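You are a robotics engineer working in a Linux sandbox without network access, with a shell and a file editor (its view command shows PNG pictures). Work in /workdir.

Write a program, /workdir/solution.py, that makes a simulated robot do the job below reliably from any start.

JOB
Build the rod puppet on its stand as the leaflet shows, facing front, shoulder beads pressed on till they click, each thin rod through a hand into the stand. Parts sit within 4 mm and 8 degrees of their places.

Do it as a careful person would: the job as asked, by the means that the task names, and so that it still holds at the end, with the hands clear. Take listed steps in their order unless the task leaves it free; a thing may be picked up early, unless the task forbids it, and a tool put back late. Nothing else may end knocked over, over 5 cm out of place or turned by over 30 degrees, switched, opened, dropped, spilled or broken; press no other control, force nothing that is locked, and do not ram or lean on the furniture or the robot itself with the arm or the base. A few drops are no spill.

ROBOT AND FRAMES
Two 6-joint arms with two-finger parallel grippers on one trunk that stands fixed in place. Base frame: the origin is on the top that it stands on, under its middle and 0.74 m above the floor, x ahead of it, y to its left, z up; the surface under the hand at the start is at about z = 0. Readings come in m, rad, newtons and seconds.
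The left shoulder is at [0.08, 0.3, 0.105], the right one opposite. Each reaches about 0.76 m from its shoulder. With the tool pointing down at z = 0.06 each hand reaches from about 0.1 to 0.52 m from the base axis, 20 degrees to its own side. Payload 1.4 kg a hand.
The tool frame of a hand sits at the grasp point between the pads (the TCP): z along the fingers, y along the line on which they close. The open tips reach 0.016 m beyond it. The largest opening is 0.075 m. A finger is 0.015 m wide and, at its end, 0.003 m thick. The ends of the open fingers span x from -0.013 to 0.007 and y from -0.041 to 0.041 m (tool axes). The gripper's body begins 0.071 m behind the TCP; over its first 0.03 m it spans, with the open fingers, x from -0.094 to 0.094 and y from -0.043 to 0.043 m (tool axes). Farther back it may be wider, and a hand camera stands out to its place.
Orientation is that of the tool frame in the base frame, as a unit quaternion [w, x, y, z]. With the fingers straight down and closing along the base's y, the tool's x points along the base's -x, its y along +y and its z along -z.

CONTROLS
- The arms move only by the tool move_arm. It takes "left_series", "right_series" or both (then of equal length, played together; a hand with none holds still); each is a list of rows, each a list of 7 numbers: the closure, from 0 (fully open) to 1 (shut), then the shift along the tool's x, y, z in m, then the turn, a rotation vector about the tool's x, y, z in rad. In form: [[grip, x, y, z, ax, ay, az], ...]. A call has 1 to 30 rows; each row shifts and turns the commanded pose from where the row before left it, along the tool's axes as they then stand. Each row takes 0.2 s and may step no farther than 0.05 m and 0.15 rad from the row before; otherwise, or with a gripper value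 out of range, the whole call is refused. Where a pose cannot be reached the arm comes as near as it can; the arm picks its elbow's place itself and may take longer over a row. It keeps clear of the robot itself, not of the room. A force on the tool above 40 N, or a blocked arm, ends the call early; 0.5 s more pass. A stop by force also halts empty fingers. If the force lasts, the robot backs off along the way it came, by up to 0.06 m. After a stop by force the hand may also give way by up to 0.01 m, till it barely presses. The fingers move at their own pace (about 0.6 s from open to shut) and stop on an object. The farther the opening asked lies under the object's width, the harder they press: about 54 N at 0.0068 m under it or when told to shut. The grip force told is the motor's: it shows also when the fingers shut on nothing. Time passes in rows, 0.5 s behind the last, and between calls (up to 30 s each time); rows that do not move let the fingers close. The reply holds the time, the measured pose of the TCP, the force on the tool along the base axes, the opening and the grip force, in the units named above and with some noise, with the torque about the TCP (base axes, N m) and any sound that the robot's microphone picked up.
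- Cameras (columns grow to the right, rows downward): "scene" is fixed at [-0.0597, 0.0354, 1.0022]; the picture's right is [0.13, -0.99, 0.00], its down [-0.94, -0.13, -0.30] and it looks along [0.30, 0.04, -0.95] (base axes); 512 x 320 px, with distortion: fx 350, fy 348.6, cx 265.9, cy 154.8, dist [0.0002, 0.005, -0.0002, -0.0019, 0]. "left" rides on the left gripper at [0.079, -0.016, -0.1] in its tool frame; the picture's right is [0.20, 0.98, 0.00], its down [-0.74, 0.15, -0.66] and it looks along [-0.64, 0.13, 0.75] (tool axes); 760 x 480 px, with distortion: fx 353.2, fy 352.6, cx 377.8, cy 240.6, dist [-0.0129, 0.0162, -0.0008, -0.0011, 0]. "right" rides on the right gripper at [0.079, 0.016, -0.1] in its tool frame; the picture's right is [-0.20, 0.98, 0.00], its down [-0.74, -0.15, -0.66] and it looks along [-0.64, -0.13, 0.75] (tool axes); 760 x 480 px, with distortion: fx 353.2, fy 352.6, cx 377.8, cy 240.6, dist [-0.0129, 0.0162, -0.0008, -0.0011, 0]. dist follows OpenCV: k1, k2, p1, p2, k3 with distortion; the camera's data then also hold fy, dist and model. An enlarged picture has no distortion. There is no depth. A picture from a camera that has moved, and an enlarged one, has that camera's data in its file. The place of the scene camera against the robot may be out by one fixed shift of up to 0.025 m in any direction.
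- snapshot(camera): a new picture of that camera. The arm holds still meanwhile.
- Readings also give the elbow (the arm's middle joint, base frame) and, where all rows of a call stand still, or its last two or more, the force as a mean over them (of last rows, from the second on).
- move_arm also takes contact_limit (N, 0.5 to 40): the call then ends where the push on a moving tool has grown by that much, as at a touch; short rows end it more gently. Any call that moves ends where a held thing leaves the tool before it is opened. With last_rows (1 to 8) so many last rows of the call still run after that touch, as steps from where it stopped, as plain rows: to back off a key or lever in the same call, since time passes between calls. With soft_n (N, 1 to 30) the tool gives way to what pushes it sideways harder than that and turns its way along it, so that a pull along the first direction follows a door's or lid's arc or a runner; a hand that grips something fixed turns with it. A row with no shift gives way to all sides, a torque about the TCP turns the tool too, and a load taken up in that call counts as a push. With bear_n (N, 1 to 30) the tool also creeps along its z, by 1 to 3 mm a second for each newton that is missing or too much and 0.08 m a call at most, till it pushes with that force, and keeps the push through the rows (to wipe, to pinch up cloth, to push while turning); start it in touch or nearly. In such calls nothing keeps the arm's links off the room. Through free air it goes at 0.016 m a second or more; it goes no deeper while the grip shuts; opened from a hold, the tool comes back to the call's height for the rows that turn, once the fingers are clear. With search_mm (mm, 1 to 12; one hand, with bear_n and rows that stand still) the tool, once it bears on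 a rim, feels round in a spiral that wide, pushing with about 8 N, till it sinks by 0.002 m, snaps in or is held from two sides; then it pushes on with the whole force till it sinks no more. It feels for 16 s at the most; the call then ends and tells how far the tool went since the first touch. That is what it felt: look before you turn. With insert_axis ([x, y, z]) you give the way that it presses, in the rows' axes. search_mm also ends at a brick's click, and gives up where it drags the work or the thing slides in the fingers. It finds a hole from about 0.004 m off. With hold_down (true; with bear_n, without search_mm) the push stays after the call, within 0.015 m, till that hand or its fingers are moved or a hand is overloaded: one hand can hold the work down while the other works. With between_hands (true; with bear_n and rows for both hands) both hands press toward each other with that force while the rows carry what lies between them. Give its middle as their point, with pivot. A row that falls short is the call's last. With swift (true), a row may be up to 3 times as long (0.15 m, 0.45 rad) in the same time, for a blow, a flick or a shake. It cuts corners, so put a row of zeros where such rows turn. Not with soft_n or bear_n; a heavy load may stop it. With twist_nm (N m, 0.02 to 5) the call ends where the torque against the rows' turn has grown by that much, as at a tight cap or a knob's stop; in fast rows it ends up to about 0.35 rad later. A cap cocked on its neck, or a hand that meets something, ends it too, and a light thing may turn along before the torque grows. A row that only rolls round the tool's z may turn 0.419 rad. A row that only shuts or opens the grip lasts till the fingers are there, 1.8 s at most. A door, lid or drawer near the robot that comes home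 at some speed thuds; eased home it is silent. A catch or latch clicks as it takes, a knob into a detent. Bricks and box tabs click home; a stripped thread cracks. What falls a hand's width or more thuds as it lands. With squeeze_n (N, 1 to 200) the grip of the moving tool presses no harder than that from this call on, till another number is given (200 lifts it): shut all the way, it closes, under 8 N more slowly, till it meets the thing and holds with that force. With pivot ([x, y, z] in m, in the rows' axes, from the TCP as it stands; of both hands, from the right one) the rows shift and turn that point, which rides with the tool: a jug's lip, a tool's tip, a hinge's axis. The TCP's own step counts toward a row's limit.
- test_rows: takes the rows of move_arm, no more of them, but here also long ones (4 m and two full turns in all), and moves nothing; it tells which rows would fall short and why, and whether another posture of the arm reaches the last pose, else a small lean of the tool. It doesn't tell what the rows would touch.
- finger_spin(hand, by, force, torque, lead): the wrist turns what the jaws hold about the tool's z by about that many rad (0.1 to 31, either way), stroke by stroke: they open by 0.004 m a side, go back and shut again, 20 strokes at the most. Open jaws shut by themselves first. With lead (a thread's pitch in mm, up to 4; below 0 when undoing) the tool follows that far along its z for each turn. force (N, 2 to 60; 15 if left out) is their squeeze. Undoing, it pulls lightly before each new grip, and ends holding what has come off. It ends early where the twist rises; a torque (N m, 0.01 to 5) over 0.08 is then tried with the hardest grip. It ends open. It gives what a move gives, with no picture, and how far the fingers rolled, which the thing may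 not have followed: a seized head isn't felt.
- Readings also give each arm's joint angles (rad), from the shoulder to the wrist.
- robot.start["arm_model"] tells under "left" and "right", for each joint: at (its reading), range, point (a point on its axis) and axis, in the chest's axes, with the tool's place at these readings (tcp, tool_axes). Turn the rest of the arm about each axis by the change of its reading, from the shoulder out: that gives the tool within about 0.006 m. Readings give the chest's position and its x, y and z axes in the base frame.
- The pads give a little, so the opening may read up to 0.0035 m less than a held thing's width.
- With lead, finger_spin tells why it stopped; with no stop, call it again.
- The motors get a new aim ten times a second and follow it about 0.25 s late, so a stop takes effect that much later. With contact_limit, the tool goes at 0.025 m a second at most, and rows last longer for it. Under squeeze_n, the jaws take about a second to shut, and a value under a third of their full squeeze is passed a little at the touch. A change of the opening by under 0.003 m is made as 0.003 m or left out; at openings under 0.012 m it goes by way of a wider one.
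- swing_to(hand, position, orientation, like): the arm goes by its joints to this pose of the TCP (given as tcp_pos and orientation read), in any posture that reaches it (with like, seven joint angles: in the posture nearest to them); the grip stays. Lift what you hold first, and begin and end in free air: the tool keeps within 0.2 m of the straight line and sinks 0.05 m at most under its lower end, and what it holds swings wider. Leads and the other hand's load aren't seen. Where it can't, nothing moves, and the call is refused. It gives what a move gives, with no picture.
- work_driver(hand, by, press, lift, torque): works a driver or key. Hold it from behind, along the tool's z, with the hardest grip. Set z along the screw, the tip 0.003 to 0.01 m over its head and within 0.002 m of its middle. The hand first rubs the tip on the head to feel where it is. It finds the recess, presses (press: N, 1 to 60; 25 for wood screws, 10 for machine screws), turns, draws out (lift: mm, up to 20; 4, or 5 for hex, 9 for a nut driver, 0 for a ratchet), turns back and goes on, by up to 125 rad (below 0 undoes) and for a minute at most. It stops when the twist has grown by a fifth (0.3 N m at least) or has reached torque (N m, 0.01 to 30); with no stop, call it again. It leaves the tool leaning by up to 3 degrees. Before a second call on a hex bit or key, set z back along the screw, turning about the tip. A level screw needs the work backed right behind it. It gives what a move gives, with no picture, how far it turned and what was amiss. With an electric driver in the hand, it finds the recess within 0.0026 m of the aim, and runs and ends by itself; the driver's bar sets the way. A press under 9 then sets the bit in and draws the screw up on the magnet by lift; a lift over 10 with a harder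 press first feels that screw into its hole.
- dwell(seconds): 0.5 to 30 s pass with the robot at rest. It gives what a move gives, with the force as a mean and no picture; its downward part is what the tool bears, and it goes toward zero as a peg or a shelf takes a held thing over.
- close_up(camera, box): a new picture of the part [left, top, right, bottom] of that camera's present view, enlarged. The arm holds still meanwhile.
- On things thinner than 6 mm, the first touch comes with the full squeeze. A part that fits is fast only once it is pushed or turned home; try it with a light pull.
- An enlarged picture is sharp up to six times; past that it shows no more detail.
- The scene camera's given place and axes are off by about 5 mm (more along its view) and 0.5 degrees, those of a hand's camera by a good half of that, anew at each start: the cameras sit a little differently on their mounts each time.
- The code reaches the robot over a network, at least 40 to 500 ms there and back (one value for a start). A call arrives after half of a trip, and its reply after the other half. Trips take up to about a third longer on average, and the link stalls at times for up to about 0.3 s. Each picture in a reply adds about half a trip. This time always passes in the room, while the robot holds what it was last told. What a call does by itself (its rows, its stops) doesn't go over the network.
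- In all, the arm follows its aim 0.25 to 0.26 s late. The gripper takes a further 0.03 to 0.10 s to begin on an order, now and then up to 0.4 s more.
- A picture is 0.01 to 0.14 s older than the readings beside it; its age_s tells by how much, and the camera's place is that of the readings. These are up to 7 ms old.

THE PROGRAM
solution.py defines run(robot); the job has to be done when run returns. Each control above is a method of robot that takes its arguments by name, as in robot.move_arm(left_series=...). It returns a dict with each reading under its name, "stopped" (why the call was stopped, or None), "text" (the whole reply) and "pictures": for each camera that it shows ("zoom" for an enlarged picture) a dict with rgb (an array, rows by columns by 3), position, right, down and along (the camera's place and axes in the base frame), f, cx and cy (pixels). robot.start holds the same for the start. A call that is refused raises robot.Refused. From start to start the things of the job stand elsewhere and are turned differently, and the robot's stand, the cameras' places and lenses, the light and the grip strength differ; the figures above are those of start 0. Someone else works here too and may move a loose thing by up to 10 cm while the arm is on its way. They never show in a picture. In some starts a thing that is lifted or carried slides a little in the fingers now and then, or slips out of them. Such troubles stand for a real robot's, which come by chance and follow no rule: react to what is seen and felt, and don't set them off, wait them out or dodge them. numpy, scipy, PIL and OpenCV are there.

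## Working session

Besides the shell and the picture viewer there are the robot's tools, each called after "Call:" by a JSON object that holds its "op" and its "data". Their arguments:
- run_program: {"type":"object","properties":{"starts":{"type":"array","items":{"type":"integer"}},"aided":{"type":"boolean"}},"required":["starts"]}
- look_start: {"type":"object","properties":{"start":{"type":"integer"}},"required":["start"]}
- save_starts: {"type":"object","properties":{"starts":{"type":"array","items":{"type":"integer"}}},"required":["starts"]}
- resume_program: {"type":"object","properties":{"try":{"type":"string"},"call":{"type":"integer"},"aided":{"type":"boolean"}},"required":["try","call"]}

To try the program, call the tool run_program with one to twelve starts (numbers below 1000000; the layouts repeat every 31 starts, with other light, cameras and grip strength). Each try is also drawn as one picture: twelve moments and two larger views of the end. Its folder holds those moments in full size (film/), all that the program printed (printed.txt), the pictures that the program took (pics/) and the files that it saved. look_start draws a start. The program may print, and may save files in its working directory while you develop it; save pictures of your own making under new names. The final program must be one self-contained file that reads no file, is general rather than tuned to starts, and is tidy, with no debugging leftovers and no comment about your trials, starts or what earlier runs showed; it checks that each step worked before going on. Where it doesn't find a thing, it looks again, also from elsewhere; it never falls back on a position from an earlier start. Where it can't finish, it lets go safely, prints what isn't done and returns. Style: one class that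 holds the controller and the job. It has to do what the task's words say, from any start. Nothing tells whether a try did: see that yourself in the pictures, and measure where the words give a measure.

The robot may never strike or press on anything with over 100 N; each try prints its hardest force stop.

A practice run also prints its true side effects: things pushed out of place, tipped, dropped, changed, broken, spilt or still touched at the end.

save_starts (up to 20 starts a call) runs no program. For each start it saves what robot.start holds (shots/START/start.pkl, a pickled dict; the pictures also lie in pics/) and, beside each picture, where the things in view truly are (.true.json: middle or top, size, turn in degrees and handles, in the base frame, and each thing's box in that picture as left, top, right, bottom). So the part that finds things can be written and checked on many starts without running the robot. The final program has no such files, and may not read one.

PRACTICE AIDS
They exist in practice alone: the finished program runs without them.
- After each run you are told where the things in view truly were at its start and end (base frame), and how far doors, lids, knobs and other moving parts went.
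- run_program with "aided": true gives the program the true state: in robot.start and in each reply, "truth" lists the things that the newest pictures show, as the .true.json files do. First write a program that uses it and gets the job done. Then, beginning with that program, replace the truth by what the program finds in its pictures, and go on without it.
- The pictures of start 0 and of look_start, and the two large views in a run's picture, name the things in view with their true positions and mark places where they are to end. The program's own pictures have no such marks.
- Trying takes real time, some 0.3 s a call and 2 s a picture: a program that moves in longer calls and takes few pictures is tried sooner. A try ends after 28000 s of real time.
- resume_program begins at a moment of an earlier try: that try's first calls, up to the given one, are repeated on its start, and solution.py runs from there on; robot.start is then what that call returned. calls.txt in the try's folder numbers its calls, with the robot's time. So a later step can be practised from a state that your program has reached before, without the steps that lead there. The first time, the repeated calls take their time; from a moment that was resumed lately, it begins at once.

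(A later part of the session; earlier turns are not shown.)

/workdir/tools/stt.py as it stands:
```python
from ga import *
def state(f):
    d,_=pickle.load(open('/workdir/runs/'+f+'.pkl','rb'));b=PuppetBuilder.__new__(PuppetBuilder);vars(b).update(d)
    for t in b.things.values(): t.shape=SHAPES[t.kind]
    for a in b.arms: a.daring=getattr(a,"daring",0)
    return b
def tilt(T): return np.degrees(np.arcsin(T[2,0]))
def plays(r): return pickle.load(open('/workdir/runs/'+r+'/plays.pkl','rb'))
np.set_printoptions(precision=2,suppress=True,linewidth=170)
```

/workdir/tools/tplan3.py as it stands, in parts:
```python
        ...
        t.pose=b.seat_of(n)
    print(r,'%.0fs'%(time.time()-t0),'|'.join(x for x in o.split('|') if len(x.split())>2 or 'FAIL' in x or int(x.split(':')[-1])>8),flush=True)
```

```bash
cd /workdir; cat src/b_parts.py src/h_choosing.py
```

```text
# ---------------------------------------------------------------- the things of the job

# Each colour's shades: redness, blueness and brightness (see tones), then their deviations.
SHADES = {
    TABLE: [(0.01, 0.00, -0.07, 0.05, 0.05, 0.24)],
    WOOD: [(-0.16, -0.03, 0.53, 0.04, 0.04, 0.20), (-0.19, -0.12, 0.54, 0.05, 0.15, 0.20),
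           (-0.09, -0.16, -0.02, 0.05, 0.10, 0.25), (-0.08, -0.32, -0.1, 0.05, 0.08, 0.25)],
    GOLD: [(0.08, -0.74, -0.19, 0.05, 0.08, 0.22), (-0.02, -0.59, 0.03, 0.05, 0.09, 0.19),
           (-0.10, -0.51, 0.34, 0.04, 0.07, 0.20), (-0.16, -0.33, 0.65, 0.06, 0.11, 0.24)],
    RED: [(0.66, -0.09, -0.99, 0.10, 0.12, 0.28), (0.50, 0.10, -0.57, 0.11, 0.10, 0.22),
          (0.30, 0.25, 0.01, 0.11, 0.05, 0.22)],
    GREEN: [(-0.49, -0.21, -0.80, 0.11, 0.07, 0.19), (-0.71, -0.05, -0.05, 0.09, 0.09, 0.30)],
    BLUE: [(-0.23, 0.42, -0.74, 0.09, 0.11, 0.29), (-0.47, 0.58, -0.37, 0.07, 0.06, 0.38)],
    WHITE: [(-0.20, 0.08, 0.18, 0.05, 0.05, 0.28), (-0.26, 0.16, 0.69, 0.04, 0.05, 0.22)],
    BLACK: [(-0.09, 0.11, -1.08, 0.10, 0.09, 0.28)],
    BROWN: [(0.06, -0.08, -0.63, 0.04, 0.05, 0.24), (-0.03, 0.03, -0.27, 0.05, 0.06, 0.19),
            (0.12, -0.15, -1.15, 0.07, 0.10, 0.25)],
    BATIK: [(0.15, -0.22, -0.93, 0.04, 0.07, 0.18), (0.05, -0.08, -0.75, 0.06, 0.07, 0.18),
            (-0.21, 0.12, 0.12, 0.05, 0.05, 0.21), (-0.08, 0.02, -0.27, 0.04, 0.05, 0.18)],
    GREY: [(-0.29, 0.25, -0.15, 0.06, 0.08, 0.40), (-0.15, 0.10, -0.7, 0.07, 0.09, 0.30)],
    BORE: [(-0.12, 0.06, -1.20, 0.11, 0.30, 0.48), (-0.86, -0.18, -0.95, 0.06, 0.08, 0.35),
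           (0.12, -0.05, -1.6, 0.08, 0.12, 0.30)],
}

# Each thing's origin is at the foot of its axis; z is up and x is its front.
STAND_TOP = 26
SOCKET_FLOOR = 6
HAND_HOLES = {"red arm": (46, -41, STAND_TOP), "blue arm": (46, 41, STAND_TOP)}
ROD_HOLES = {"main rod": (-5, -75, SOCKET_FLOOR), "first thin rod": (-5, 0, SOCKET_FLOOR),
             "second thin rod": (-5, 70, SOCKET_FLOOR)}
POSTS = {arm: (-12, 40 * side, 72) for arm, side in (("red arm", -1), ("blue arm", 1))}
SHOULDERS = {arm: (0, 29 * side, 32) for arm, side in (("red arm", -1), ("blue arm", 1))}
HAND_RING = np.array([45.6, 10.1, -36.4])
PIN = [(3.0, 0, WOOD), (3.0, 19.7, WOOD), (2.0, 21.2, WOOD), (0, 21.5)]
SLEEVE = [(3.3, 0, GOLD), (7.7, 0, GOLD), (7.8, 11.6, GOLD), (6.8, 13.2, GOLD), (3.3, 13.2, BORE), (3.3, 0)]
BEAD = [(0, 0, RED), (5.5, 0, RED), (7.0, 2.1, RED), (7.2, 10.7, RED), (6.4, 11.9, GOLD), (3.2, 15, GOLD), (0, 15)]
TORSO = (lathe([(6.3, 0, GREEN), (11, 0, GREEN), (11, 50, GREEN), (6.3, 50, BORE), (6.3, 0)])
         + [c for side in (-1, 1) for c in
            lathe([(12.0, 0, GREEN), (11.9, 9.8, GREEN), (14.4, 30.1, GREEN), (14.3, 42.8, GREEN), (10.5, 49.9)], (0, 3.8 * side, 0))
            + disc(4, (0, 10.4 * side, 49.8), GREEN) + [c for x in (-5, 5) for c in disc(3.6, (x, 8.7 * side, 49.8), GREEN)]
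            + limb((0, 16 * side, 26.9), (0, 26 * side, 27.1), 5.0, 5.5, [(0, GREEN)])
            + lathe([(0, 21, GOLD), (4.6, 22.7, GOLD), (7.8, 28, GOLD), (7.7, 32, GOLD), (3.0, 32)], (0, 29 * side, 0))])


def puppet_arm(side, cuff):
    shoulder, elbow, hand = (0, 14.0 * side, 2.9), (-2.5, 17.1 * side, -36.0), HAND_RING * [1, side, 1] - 9.5 * UP
    return shape(lathe(SLEEVE)
                 + limb((0, 7 * side, 8.3), shoulder, 4.2, 5.7, [(0, WHITE)]) + ball(shoulder, 5.8, WHITE)
                 + limb(shoulder, elbow, 5.2, 4.0, [(0, WHITE), (13.9, cuff), (23.7, WHITE)]) + ball(elbow, 4.6, WHITE)
                 + limb(elbow, (40, 10.9 * side, -41.9), 4.4, 3.0, [(0, WHITE), (21.0, cuff), (37.5, WHITE)])
                 + lathe([(3.6, 0, WHITE), (5.9, 0, WHITE), (6.8, 1.6, WHITE), (6.8, 7.5, WHITE), (5.5, 9.8, WHITE),
                          (3.6, 9.4, WHITE), (3.6, 0)], hand)
                 + ball((52.8, 10.0 * side, -41.4), 4.3, WHITE))


SHAPES = {
    "stand": shape(
        disc(6.3, (0, 0, STAND_TOP), BORE) + [c for at in HAND_HOLES.values() for c in disc(2.8, at, BORE)],
        [box((-45, 68), (-70, 70), (0, STAND_TOP), BROWN),
         box((-11.5, 11.5), (70, 92), (0, 3), GREY), box((-11.5, 11.5), (-92, -70), (0, 3), GREY)]),
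    "leaflet": shape([], [block([(x, y, z) for x, z in ((0, 0), (-186, 266), (-194, 266), (-194, 0)) for y in (-210, 210)], NOTHING)]),
    "rod holder": shape([], [box((-35, 35), (-110, 110), (0, 26), WOOD)]),
    "arm holder": shape(
        [c for x, y, z in POSTS.values() for c in lathe([(7.5, 15, WOOD), (7.5, z, WOOD), (2.4, z, WOOD), (2.4, 84, WOOD), (0, 84)], (x, y, 0))],
        [box((-30, 30), (-85, 85), (0, 15.1), WOOD)]),
    "main rod": shape(lathe([(0, 0, WOOD), (4.5, 0, WOOD), (6, 2.7, WOOD), (6, 187.3, WOOD), (4.5, 190, WOOD), (0, 190)])),
    "thin rod": shape(lathe([(0, 0, WOOD), (1.5, 0, WOOD), (2.5, 2, WOOD), (2.5, 110, BROWN), (6.0, 112.5, BROWN), (6.0, 124.2, BROWN),
                             (3.1, 128, BROWN), (0, 128)])),
    "skirt": shape(lathe([(6.3, 0, WOOD), (28.4, 0, BATIK), (23.3, 39, BATIK), (17.6, 78, WOOD), (6.3, 78, BORE), (6.3, 0)])),
    "sash": shape(lathe([(7.3, 0, RED), (18.0, 0, RED), (19.7, 1.6, RED), (19.9, 2.7, GOLD), (20, 4.3, RED),
                         (20, 9.7, GOLD), (19.9, 11.3, RED), (19.7, 12.4, RED), (18.0, 14, RED),
                         (7.3, 14, BORE), (6.4, 13, BORE), (6.4, 1, BORE), (7.3, 0)])),
    "torso": shape(TORSO + [c for at in SHOULDERS.values() for c in lathe(PIN, at)]),
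    "beaded torso": shape(TORSO + [c for at in SHOULDERS.values() for c in lathe(SLEEVE, at) + lathe(BEAD, at + 13.5 * UP)]),
    "red arm": puppet_arm(-1, RED),
    "blue arm": puppet_arm(1, BLUE),
    "bead": shape(lathe(BEAD)),
    "collar": shape(lathe([(6.3, 0, BLUE), (17.2, 0, BLUE), (17.0, 9.0, GOLD), (9.3, 12, GOLD), (6.3, 12, BORE), (6.3, 0)])),
    "head": shape(
        lathe([(0, 0, WHITE), (11.9, 0, WHITE), (10.7, 14.0, WHITE), (11, 20)])
        + lathe([(9.2, 14, WHITE), (14.3, 20, WHITE), (16.5, 28, WHITE), (17.0, 38, WHITE), (15.2, 51)], (3.3, 0, 0))
        + [c for side in (-1, 1) for c in
           lathe([(16.4, 47.7, GOLD), (19.4, 54, GOLD), (19.1, 58.9, GOLD), (0, 60.0)], (2.4 * side, 0, 0))]
        + lathe([(5.0, 59, WOOD), (5.0, 69.2, WOOD), (3.7, 72, WOOD), (0, 72)])
        + lathe([(7.1, 17, BLACK), (14.0, 24, BLACK), (17.7, 34, BLACK), (16.9, 44, BLACK), (15.7, 51)], (-7.6, 0, 0))
        + limb((17.8, 0, 42), (26.2, 0, 31.4), 1.9, 2.5, [(0, WHITE)]) + ball((26.6, 0, 31.0), 2.6, WHITE)
        + limb((-23.0, 0, 32.0), (-30.2, 0, 44.5), 6.5, 4.8, [(0, BLACK)]) + ball((-30.2, 0, 44.7), 4.7, BLACK)
        + limb((-29.6, 0, 44.6), (-24.8, 0, 53.4), 4.5, 2.6, [(0, BLACK)])
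        + [c for side in (-1, 1) for c in
           lathe([(0, 25.3, GOLD), (5.7, 31, GOLD), (6.9, 38, GOLD), (6.0, 45, GOLD), (0, 49.0)], (-3.3, 15.2 * side, 0))]),
    "crown": shape(lathe([(0, 0, GOLD), (18.1, 0, GOLD), (18.6, 12.2, GOLD), (15.5, 16.0, RED),
                          (16.2, 22.1, RED), (14.6, 24.5, GOLD), (8.9, 32.1, GOLD), (4.1, 36.0, GOLD), (5.7, 38.0, GOLD), (2.0, 42, GOLD), (0, 42)])),
}
ROUND = {"main rod", "thin rod", "skirt", "sash", "bead", "collar", "crown"}

# The walls, and the back of the table with its tins, as seen from the stand, which is screwed to the table.
SURROUNDINGS = [box((-500, -395), (-1500, 700), (0, 1500), NOTHING), box((-500, 1000), (595, 700), (0, 1500), NOTHING),
                box((-400, -240), (260, 600), (0, 56), NOTHING)]
LEAFLET_FOOT = (-187, -3, 0)
WORK_LOW, WORK_HIGH = np.array([-320, -580]), np.array([400, 580])


def seated(kind, parent, seat, depth, above=None):
    return Record(kind=kind, parent=parent, seat=np.array(seat, float), depth=depth, above=above or parent)


# The parts in the leaflet's order: what each goes on, where it sits on that, how deep it slides to get there,
# and which part it then lies just above.
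STEPS = {
    "main rod": seated("main rod", "stand", (0, 0, SOCKET_FLOOR), 20),
    "skirt": seated("skirt", "main rod", (0, 0, 20), 170, "stand"),
    "sash": seated("sash", "main rod", (0, 0, 98), 92, "skirt"),
    "torso": seated("torso", "main rod", (0, 0, 112), 78, "sash"),
    "red arm": seated("red arm", "torso", SHOULDERS["red arm"], 21.5),
    "blue arm": seated("blue arm", "torso", SHOULDERS["blue arm"], 21.5),
    "first bead": seated("bead", "torso", SHOULDERS["red arm"] + 13.5 * UP, 8, "red arm"),
    "second bead": seated("bead", "torso", SHOULDERS["blue arm"] + 13.5 * UP, 8, "blue arm"),
    "collar": seated("collar", "main rod", (0, 0, 162), 28, "torso"),
    "head": seated("head", "main rod", (0, 0, 174), 16, "collar"),
    "crown": seated("crown", "head", (0, 0, 60), 12),
    "first thin rod": seated("thin rod", "stand", HAND_HOLES["red arm"] - 20 * UP, 20, "red arm"),
    "second thin rod": seated("thin rod", "stand", HAND_HOLES["blue arm"] - 20 * UP, 20, "blue arm"),
}
HOLDERS = {"rod holder": ROD_HOLES, "arm holder": POSTS}


def thing_at(kind, frame, doubt=None):
    return Record(kind=kind, shape=SHAPES[kind], pose=frame, doubt=doubt, support=0.0, shown=0)
# ---------------------------------------------------------------- choosing grips and viewpoints

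def hold(at, width, closing=(0,), cost=0.0, tilt=60, firm=True):
    """A way to hold a thing: the pads' middle, the width there, and the lines of closing in degrees from its x.

    The hand had better not tilt by more than the given degrees. Only a firm hold will do for lifting."""
    return Record(at=np.array(at, float), width=width, closing=closing, cost=cost, tilt=tilt, firm=firm)


def arm_holds(side):
    return [hold((0, 0, 12.5), 15.5, (-15, 0, 15)), hold((0, 0, 13.5), 15.5, (-30, 30), 0.7),
            hold(HAND_RING * [1, side, 1] - 2 * UP, 13.5, (75, 90, 105), 2.5, firm=False)]


HOLDS = {
    "main rod": [hold((0, 0, z), 12) for z in (150, 164, 178)],
    "thin rod": [hold((0, 0, 120), 12)],
    "skirt": [hold((0, 0, z), 58 - 0.27 * z) for z in (48, 58, 68)],
    "sash": [hold((0, 0, 11.5), 39)],
    "torso": [hold((0, 0, 38), 29), hold((0, 0, 45), 64, (90,), 1)]
             + [hold((0, y, 45), 6, range(-60, 61, 15), 1.5) for y in (-29, 29)],
    "red arm": arm_holds(-1),
    "blue arm": arm_holds(1),
    "bead": [hold((0, 0, 13), 14, tilt=35)],
    "collar": [hold((0, 0, 11), 34)],
    "head": [hold((0, 0, 71.5), 10, range(0, 180, 15)), hold((0, 0, 57), 38.5, (0,), 1.5), hold((0, 0, 57), 43, (90,), 1.5)],
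    "crown": [hold((0, 0, 11.5), 37)],
}
SPINS = np.array([upright(0, 0, yaw) for yaw in np.radians(np.arange(0, 360, 10))])
HOVER = 18


def height_of(kind):
    return SHAPES[kind].rims[:, 2].max()


def foot_radius(kind):
    rims = SHAPES[kind].rims
    return rims[np.abs(rims[:, 2]) < 3, 6].max()


def approach_height(kind):
    return max(height_of(kind) - HOLDS[kind][0].at[2] + 30, 40)


def tool_holding(at, closing, tilt):
    """The tool's pose with its pads at a point; a tilt below zero puts the camera under the hand."""
    turn = rotation(UP * np.radians(closing + 90)) @ rotation([0, -np.radians(tilt), 0]) * [1, -1, -1]
    return pose(turn, at) @ shift(-PAD)


def grip_table(rows):
    return np.rec.array(rows, dtype=[("tool", float, (4, 4)), ("width", float), ("cost", float)])


@functools.cache
def grips_of(kind, lifting=True):
    """The tool poses, in a thing's frame, with which a hand may hold it; the width and awkwardness of each."""
    rows = []
    for way in [way for way in HOLDS[kind] if way.firm or not lifting]:
        balls = np.concatenate([hand_balls(side, way.width + spare) for side, spare in zip(SIDES, (3, 12))])
        margins = balls[:, 3] + 0.08 * np.maximum(-balls[:, 2], 0)
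        for closing, half, tilt in itertools.product(way.closing, [0] if kind in ROUND else [0, 180], range(-72, 37, 6)):
            tool = tool_holding(way.at, closing + half, tilt)
            if (gap_to_shape(SHAPES[kind], apply(tool, balls[:, :3])) - np.where(balls[:, 2] > -60, balls[:, 3], margins)).min() > 0.2:
                rows.append((tool, way.width, way.cost + (tilt / way.tilt) ** 2))
    return grip_table(rows)


def opening_for(width):
    """How far the fingers stand apart on their way to and from a grip of this width."""
    return np.minimum(width + np.where(width < 8, 12, 16), WIDEST)


def stroke_costs(arm, tools, openings, rise, things):
    """How awkward it is to move the tool straight up from each pose and back; infinite where that cannot be done."""
    joints = np.array([joints_for(arm, shift(height * UP) @ tools) for height in np.linspace(0, rise, 2 + int(rise / 45))])
    room = joint_room(joints).min(0)
    far = length(tools[:, :2, 3] - arm_base(arm.side)[:2])
    costs = np.where(room > 0.07 - 0.005 * arm.daring, 0.25 / np.clip(room, 0.03, 0.5) + (far / 450) ** 2, np.inf)
    for trouble in arm.shunned:
        costs += 4 * (np.abs(joints - trouble).max(2) < 0.25).any(0)
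    sight = np.linspace(arm.mount[:3, 3], PAD, 8)[1:-2]
    for postures, load, flare, price in [*((postures, (), 0.04, np.inf) for postures in joints), (joints[0], sight, 0.12, 1.5)]:
        left = np.flatnonzero(np.isfinite(costs))
        for some in np.array_split(left, len(left) // 300 + 1):
            costs[some] += np.where(arm_clearance(arm, postures[some], openings[some], things, 2, load, flare) > 0.7, 0, price)
    return costs


def best_strokes(arm, kind, frames, grips, rise, things):
    """For a thing in each of some poses, held with each grip: the least cost, and its pose spun to give that."""
    spun = np.asarray(frames)[:, None] @ (SPINS if kind in ROUND else SPINS[:1])
    tools = spun[:, :, None] @ grips.tool
    level, costs = np.abs(tools[..., 2, 1]) < 0.12, np.full(tools.shape[:3], np.inf)
    costs[level] = stroke_costs(arm, tools[level], (opening_for(grips.width) * level)[level] - 0.8 * arm.daring, rise, things)
    return Record(costs=costs.min(1), poses=spun[np.arange(len(spun))[:, None], costs.argmin(1)])


def viewpoints(arm, point, things, steepness, chance, count=5000):
    """Postures, well clear of the things, in which an arm's camera faces a point. The nearest come first."""
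    back = chance.normal(size=(count, 3))
    back[:, 2] = steepness * np.abs(back[:, 2])
    along, distance = -unit(back), np.sort(chance.uniform(140, 520, count))
    right = unit(np.cross(along, chance.normal(size=(count, 3))))
    cameras = np.tile(np.eye(4), (count, 1, 1))
    aside = rotation(chance.uniform((-0.36, -0.4, 0), (0, 0.4, 0), (count, 3)))
    cameras[:, :3, :3] = np.stack([right, np.cross(along, right), along], -1) @ aside
    cameras[:, :3, 3] = point - along * distance[:, None]
    joints = joints_for(arm, cameras @ invert(arm.mount))
    joints = joints[joint_room(joints) > 0.12]
    return joints[arm_clearance(arm, joints, WIDEST, things, 46) > 45]


def edge_knowledge(thing, view, things, point, reach):
    """The inverse covariance of a thing's place, as its edges near a point would give it in a view."""
    edges = visible_edges(thing, view, [other for other in [*things, *view.robot] if other is not thing])
    normals = edges.normals[length(edges.points - point) < reach]
    floor = np.hypot(0.1, 0.4 * length(point - view.pose[:3, 3]) / view.f)
    return np.linalg.inv(np.linalg.inv(normals.T @ normals / 0.6 ** 2 + 1e-4 * np.eye(3)) + floor ** 2 * np.eye(3))


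def vagueness(knowledge):
    """How uncertain the places of some things are against each other, in mm; their heights count less."""
    return np.sqrt(np.diag(np.linalg.inv(knowledge + np.eye(3) / 9).sum(0)) @ [1, 1, 0.2])
```

```bash
cd /workdir; sed -i "s/for x in o.split('|') if/for x in o.split('|')[1:] if/; s/int(x.split(':')\[-1\])>8/float(x.split(':')[-1].split()[0])>8/" tools/tplan3.py; export OPENBLAS_NUM_THREADS=1; (python tools/tplan3.py 021_start33 021_start37 021_start42 019_start4 019_start7 019_start8 > tmp/p1.txt 2>&1 &  python tools/tplan3.py 019_start9 019_start10 019_start12 019_start13 019_start14 019_start34 > tmp/p2.txt 2>&1; wait); cat tmp/p1.txt tmp/p2.txt
```

```text
021_start33 21s  tors r-42/29:11 l-72/6:5 turn-tor-100 | red  l-72/15:11 | blue r6/15:10 turn-blu-147 r-42/15:4 
021_start37 10s  red  r-42/15:9 
021_start42 18s  tors l-24/29:12 l-42/64:6 | seco r12/14:12 l-30/14:6 
019_start4 17s  tors l-12/29:10 r-48/29:5 | firs r-18/14:10 
019_start7 11s 
019_start8 13s  tors l-18/29:11 r-54/29:6 
019_start9 21s  sash l-6/39:11 r-48/39:6 | blue l-48/29:14 turn-tor31 r-36/15:7 | coll r-42/14:2 turn-tor-31 r-42/34:4 
019_start10 14s  tors l-30/64:12 r-48/29:5 
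019_start12 16s  firs l-42/14:9 | head l-24/10:9 l-42/10:4 
019_start13 15s  tors l-12/29:11 r-42/29:6 
019_start14 18s  skir l-24/45:10 l-60/39:5 | tors l-54/6:9 
019_start34 10s 
```

```bash
cd /workdir; cat tools/dev.py; cat tools/st.sh; cat tools/build.sh; cat src/e_finding.py
```

```text
"""dev harness: log.txt, fit overlays (ov/), state pickles per step (state_<step>.pkl) for resume (tmp/resume.txt = path of state)"""
import os
os.environ['OPENBLAS_NUM_THREADS']='1'
from dv import overlay
from ga import *
import traceback
from judge import judge
cv2.setNumThreads(1)
S=Record(calls=0,t=0,n=0,reply=None,steps=0,plays=[],truths=[])
def log(*a):
    with open('log.txt','a') as f: print('%4d %4.0f'%(S.calls,S.t),*a,file=f)
def v(x,p=1): return '('+' '.join('%.*f'%(p,a) for a in np.ravel(x))+')'
class Spy:
    def __init__(s,r): s.r=r;s.start=r.start;s.Refused=r.Refused
    def __getattr__(s,n):
        def call(**k):
            try: r=getattr(s.r,n)(**k)
            except s.Refused as e: log('REFUSED',n,str(e)[:200]);raise
            S.calls+=1;S.t=r.get('t',S.t)
            if 'left_opening' in r: S.reply=r
            if r.get('truth'): S.truths.append((S.calls,n,r['truth']))
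            if r.get('stopped'): log('STOPPED',r['stopped'])
            for l in r['text'].split('\n'):
                if any(w in l.lower() for w in('heard','short','clear of')): log('TEXT',l[:200])
            return r
        return call
def wrap(name,before=None,after=None):
    f=getattr(PuppetBuilder,name,None)
    if not f: return
    def g(b,*a,**k):
        if before: before(b,*a,**k)
        try: r=f(b,*a,**k)
        except Setback as e:
            if not hasattr(e,'seen'): e.seen=1;log('SETBACK',name,type(e).__name__,e)
            raise
        if after: after(r,b,*a,**k)
        return r
    setattr(PuppetBuilder,name,g)
def force(arm): return v(S.reply[arm.side+'_contact_force'],0)
def ov(b,tag,things,views):
    os.makedirs('ov',exist_ok=True);ims=[]
    for w in views:
        im=(255*(w.rgb/255)**.8).astype(np.uint8)
        for t,c in zip(things[::-1],((0,255,255),(255,0,255),(0,255,0))):
            for p in project(w,visible_edges(t,w,[o for o in b.around()+w.robot if o is not t]).points): cv2.circle(im,(int(p[0]*16),int(p[1]*16)),16,c,-1,cv2.LINE_AA,4)
        ims.append(im[:,120:640] if im.shape[1]>700 else im)
    if ims: mont('ov/%04d_%s.jpg'%(S.calls,tag),ims,len(ims))
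_fit=G['fit']
def fit2(m,views,things):
    p=[t.pose for t in m];dd=[t.doubt for t in m];_fit(m,views,things)
    if S.steps and m:
        os.makedirs('fits',exist_ok=True)
        V=[Record(**{**vars(w),'order':0,'sighting':0,'rgb':cv2.imencode('.jpg',w.rgb[...,::-1],[cv2.IMWRITE_JPEG_QUALITY,97,cv2.IMWRITE_JPEG_SAMPLING_FACTOR,cv2.IMWRITE_JPEG_SAMPLING_FACTOR_444])[1]}) for w in views]
        f='fits/%04d_%s.pkl'%(S.calls,m[-1].kind.replace(' ',''))
        if not os.path.exists(f): pickle.dump((m,V,things,list(zip(p,dd))),open(f,'wb'))
        log('  fit',''.join(w.camera[0] for w in views),*['%s s%d/%d d%s r%s'%(t.kind,100*t.support,t.shown,v(t.pose[:3,3]-q[:3,3]),v(np.degrees(Rotation.from_matrix(t.pose[:3,:3]@q[:3,:3].T).as_rotvec()))) for t,q in zip(m,p)]);ov(S.b,m[-1].kind.replace(' ',''),m,views)
G['fit']=fit2
def save(b,name):
    S.steps+=1
    r=b.robot;b.robot=None;f='state_%s.pkl'%name.replace(' ','_');pickle.dump((vars(b),S.calls),open(f+'2'*os.path.exists(f),'wb'));b.robot=r;log('=== STEP',name,'cpu %.0f'%time.process_time())
def pl(p,b,n): log('plan',n,p.arm.side,'tilt %d w%d cost %.1f at%s'%(np.degrees(np.arcsin(p.grip.tool[2,0])),p.grip.width,p.cost,v(p.start[:3,3],0)),'spot'+v(p.spot[:2,3],0) if getattr(p,'spot',None) is not None else '','turn %s %.0f'%(p.turn.name,np.degrees(p.turn.heading-yaw_of(b.things[p.turn.name].pose))) if p.turn else '')
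wrap('persist',lambda b,f,*a:f.__name__=='g' or save(b,f.__name__[0]+' '+(a or ['end'])[0]));wrap('forget',lambda b,t:log('FORGET',t.kind));wrap('plan',None,pl);wrap('plan_turn',None,pl)
wrap('find',None,lambda r,b,n,*a,**k:log('find',n,n in b.things,r and ('%.2f'%r.merit,v(r.pose[:3,3],0))))
wrap('explore',None,lambda r,b,V,h:log('explore',len(h),[(w.camera,getattr(w,'located',0)) for w in r]))
wrap('carry',None,lambda r,b,arm,f,h,*a,**k:log('  carry %.1f'%h,v(upright(0,0,yaw_of(f))[:3,:3]@r),'F',force(arm),'op %.1f'%arm.opening))
wrap('pick',None,lambda r,b,p:log('picked op %.1f'%p.arm.opening,'off',v(apply(p.arm.grip@p.grip.tool,PAD)-PAD)))
wrap('measure',None,lambda r,b,arm,par,m,*a:log(' measured',v(arm.held.pose[:3,3]-r[:3,3]),'tilt',v(np.degrees(arm.held.pose[:2,2])),v(np.degrees(r[:2,2]))))
def hm(r,b,n):
    o=invert(b.seat_of(n))@b.things[n].pose
    log('home',n,'top',v(o[:2,2]*115),'h %.1f'%o[2,3],'' if STEPS[n].kind in ROUND else 'yaw %.1f'%np.degrees(yaw_of(o)),'| yaws',*['%.0f'%np.degrees(yaw_of(invert(b.things['stand'].pose)@b.things[k].pose)) for k in('torso','red arm','blue arm','head') if k in b.built],'| true',report(b))
wrap('check_seat',None,hm);wrap('is_in',None,lambda r,*a:log('is_in',r));wrap('press',None,lambda r,*a:log('press',r))
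def report(b,full=False):
    if not S.truths: return ''
    return judge(S.truths,full)
_al=G['align']
def al(view,*a):
    p=view.pose;_al(view,*a)
    if length((view.pose-p)[:3,3])>6: log('  align',view.camera,v((view.pose-p)[:3,3]))
G['align']=al
wrap('let_go',lambda b,*a:log('let go'))
_cm=G['chest_mark']
def cm(*a):
    r=_cm(*a);log('chest %.2f'%r);return r
G['chest_mark']=cm
_play=PuppetBuilder.play
def play2(b,arm,P,*a,**k):
    q0,c0=arm.joints,arm.command
    try: return _play(b,arm,P,*a,**k)
    finally:
        r=S.reply;S.plays.append(dict(call=S.calls,side=arm.side,q0=q0,c0=c0,P=np.array(P),q=arm.joints,F=r[arm.side+'_contact_force'],T=r[arm.side+'_ft_torque'],raw=r[arm.side+'_joint angles'],by=[f.name for f in traceback.extract_stack() if f.filename=='src'],held=arm.held and arm.held.kind,text=r['text'],other=b.other(arm).joints))
PuppetBuilder.play=play2
del run
def run(robot):
    r=Spy(robot)
    try:
        if robot.start.get('t',99)>1:
            w=open('/workdir/tmp/resume.txt').read().split();k=os.getcwd().split('start')[1].split('_')[0]
            d,S.calls=pickle.load(open('/workdir/runs/'+[x for x in w if x.split('/')[0].split('start')[1].split('_')[0]==k][0],'rb'))
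            b=S.b=PuppetBuilder.__new__(PuppetBuilder);vars(b).update(d);b.robot=r
            for t in b.things.values(): t.shape=SHAPES[t.kind]
            for a in b.arms: a.daring=getattr(a,"daring",0)
            b.take_readings(r.dwell(seconds=0.5))
        else:
            b=S.b=PuppetBuilder(r)
            if not os.path.exists('/workdir/tmp/exp.py'): b.look_around()
        if os.path.exists('/workdir/tmp/exp.py'): exec(open('/workdir/tmp/exp.py').read(),{**globals(),'b':b});return
        b.build();b.clear_hands();r.snapshot(camera='scene');print('done');log('END',report(b,True))
    except Exception as e:
        log('ERROR',[(f.name,f.lineno) for f in traceback.extract_tb(e.__traceback__) if f.filename=="src"],repr(e));print(b.built[-1:],repr(e))
    pickle.dump(S.plays,open('plays.pkl','wb'));pickle.dump(S.truths,open('truths.pkl','wb'))
#!/bin/bash
# st.sh NNN : measures per step and setbacks
for d in $(ls -dv /workdir/runs/$1_start*); do [ -f $d/log.txt ] || continue; echo -n "${d##*start}: "; awk '/=== STEP/{if(n)printf "%s%d%s ",n,c,(p>1||(p&&!c)?"p"p:"");n=($5=="s"?"f":"")substr($6,1,3)(($6=="first"||$6=="second")?substr($7,1,1):"");sub("fir","1",n);sub("sec","2",n);c=0;p=0}/measured/{c++}/picked/{p++}END{printf "%s%d p%d\n",n,c,p}' $d/log.txt; grep -E "SETBACK|FORGET|ERROR|REFUSED|STOPPED|TEXT|SHUN" $d/log.txt | grep -v "heard: snap" | cut -c1-4,10-${3:-130} | head -${2:-8}; done
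#!/bin/bash
# build.sh [out]: concatenates src into one file
python - "${1:-/workdir/tmp/final.py}" <<'P'
import glob,sys
open(sys.argv[1],'w').write('\n\n'.join(open(f).read().strip('\n')+'\n' for f in sorted(glob.glob('/workdir/src/*.py'))))
P
# ---------------------------------------------------------------- finding things on the table

TABLE_MIDDLE, TABLE_REACH = np.array([300, 0]), np.array([400, 720])


def level_map(views, grid, colour, height):
    """How much the views agree that a colour lies at this height over each place of the grid."""
    points = np.dstack([grid, np.full(grid.shape[:2], height)]).astype(np.float32)
    total, count = np.zeros(grid.shape[:2]), np.full(grid.shape[:2], 0.2)
    for view in views:
        pixels = project(view, points)
        shown = inside(view, pixels)
        if shown.any():
            window = ndimage.find_objects(shown.astype(int))[0]
            shown = shown[window] * sample(view.unhidden, pixels[window] / 8 - 0.44)
            total[window] += shown * likeness(view, pixels[window], colour)
            count[window] += shown
    return (total / count).astype(np.float32)


def likely_poses(kind, rest, views, middle, reach, count, cell=3):
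    """Poses, about a middle, at which the colours seen from above suit a thing that rests in the given way."""
    form = SHAPES[kind]
    grid = middle + np.stack(np.meshgrid(*(np.arange(-r, r, cell) for r in reach), indexing="ij"), -1)
    half = int((length(apply(rest, form.middle)[:2]) + form.radius + 20) / cell)
    eye = 1e4 * UP
    lines = unit(np.c_[np.indices((2 * half + 1,) * 2).reshape(2, -1).T * cell - half * cell, np.zeros((2 * half + 1) ** 2)] - eye)
    depth, colours, _ = (a.reshape(2 * half + 1, -1) for a in hit_things([thing_at(kind, rest)], eye, lines))
    layers = []
    for colour in set(colours.ravel()) - {NOTHING, BORE}:
        patch = (colours == colour).astype(np.float32)
        if patch.sum() > 0.05 * (colours != NOTHING).sum():
            ring = cv2.dilate(patch, cv2.getStructuringElement(cv2.MORPH_ELLIPSE, (11, 11))) - patch
            layers.append((level_map(views, grid, colour, eye[2] - np.median(depth[patch > 0])),
                           patch / patch.sum() - 0.7 * ring / ring.sum()))
    yaws = np.arange(0, 360, 360 if kind in ROUND and abs(rest[2, 2]) > 0.99 else 5)
    best, turn = np.full(grid.shape[:2], -np.inf), np.zeros(grid.shape[:2])
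    for yaw in yaws:
        spin = cv2.getRotationMatrix2D((half, half), float(yaw), 1)
        score = sum(cv2.filter2D(level, -1, cv2.warpAffine(kernel, spin, kernel.shape)) for level, kernel in layers)
        best, turn = np.maximum(score, best), np.where(score > best, np.radians(yaw), turn)
    peaks = np.argwhere((best == ndimage.maximum_filter(best, 7)) & (best > 0.1))
    peaks = sorted(map(tuple, peaks), key=lambda peak: -best[peak])[:count]
    return [upright(*grid[peak], turn[peak]) @ rest for peak in peaks]


def best_views(views, point, count):
    """The views that show a point largest."""
    def size(view):
        pixel = project(view, point)
        return inside(view, pixel, 12) * sample(view.unhidden, pixel[None, None] / 8)[0, 0] * view.f / length(point - view.pose[:3, 3])

    return [view for view in sorted(views, key=size, reverse=True)[:count] if size(view) > 0]


def sliding_doubt(thing, slide, turn):
    """The doubt of a thing that rests on the table."""
    tip = 0.05 if abs(thing.pose[2, 2]) > 0.999 else 2.5
    return doubt_of((slide, slide, 0.2 + tip / 3), (tip, tip, turn), pose(thing.pose[:3, :3].T, thing.shape.middle))


def contents(holder, names):
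    """The named parts, where their holder bears them."""
    return {name: thing_at(STEPS[name].kind, holder.pose @ shift(at), doubt_of(1, 2))
            for name, at in HOLDERS.get(holder.kind, {}).items() if name in names}


def try_pose(kind, frame, views, things, inside_it=()):
    """The thing fitted near a pose on the table, turned whichever way suits the views best, with its merit."""
    views, trials = best_views(views, apply(frame, SHAPES[kind].middle), 5), []
    turns = 1 if kind in ROUND or frame[2, 2] < 0.99 else 8 if kind == "head" else 2
    for yaw in np.arange(turns) * 2 * np.pi / turns:
        thing = thing_at(kind, frame @ upright(0, 0, yaw))
        prior = thing.pose, sliding_doubt(thing, 12 if kind in HOLDERS else 3, 15 if kind == "head" else 5)
        thing.doubt = prior[1]
        trials.append((search(thing, views, things, rounds=5), thing, prior))
    trials = sorted(trials, key=lambda trial: -trial[0])[:2]
    for _, thing, prior in trials:
        thing.doubt = prior[1] / 4
        search(thing, views, things)
        refine([thing], views, things, [prior])
        parts = list(contents(thing, inside_it).values())
        fit(parts, views, [thing, *things])
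        thing.merit = np.mean([t.support for t in [thing, *parts]]) * colour_match(thing, views, things + parts)
        thing.merit *= min(thing.shown / 60, 1)
    return max((thing for _, thing, _ in trials), key=lambda thing: thing.merit)


def chest_mark(torso, views, things):
    """Above zero where the views show the gold V on the side taken for the torso's front, below zero otherwise."""
    total = 0.0
    for view in views:
        eye = view.pose[:3, 3]
        facing = unit(eye - middle_of(torso)) @ torso.pose[:3, 0]
        points = apply(torso.pose, list(itertools.product([13.5 * np.sign(facing)], range(-8, 9, 2), range(18, 43, 2))))
        pixels = project(view, points)
        shown = inside(view, pixels) & (hit_things([torso, *things, *view.robot], eye, unit(points - eye))[2] == 0)
        if abs(facing) > 0.35 and shown.mean() > 0.7 and view.f > 0.7 * length(eye - points[0]):
            redness = tones(view, pixels[None, shown])[0, :, 0]
            total += facing * np.clip((np.ptp(np.percentile(redness, [15, 92])) - 0.35) / 0.15, -1, 1)
    return total
```

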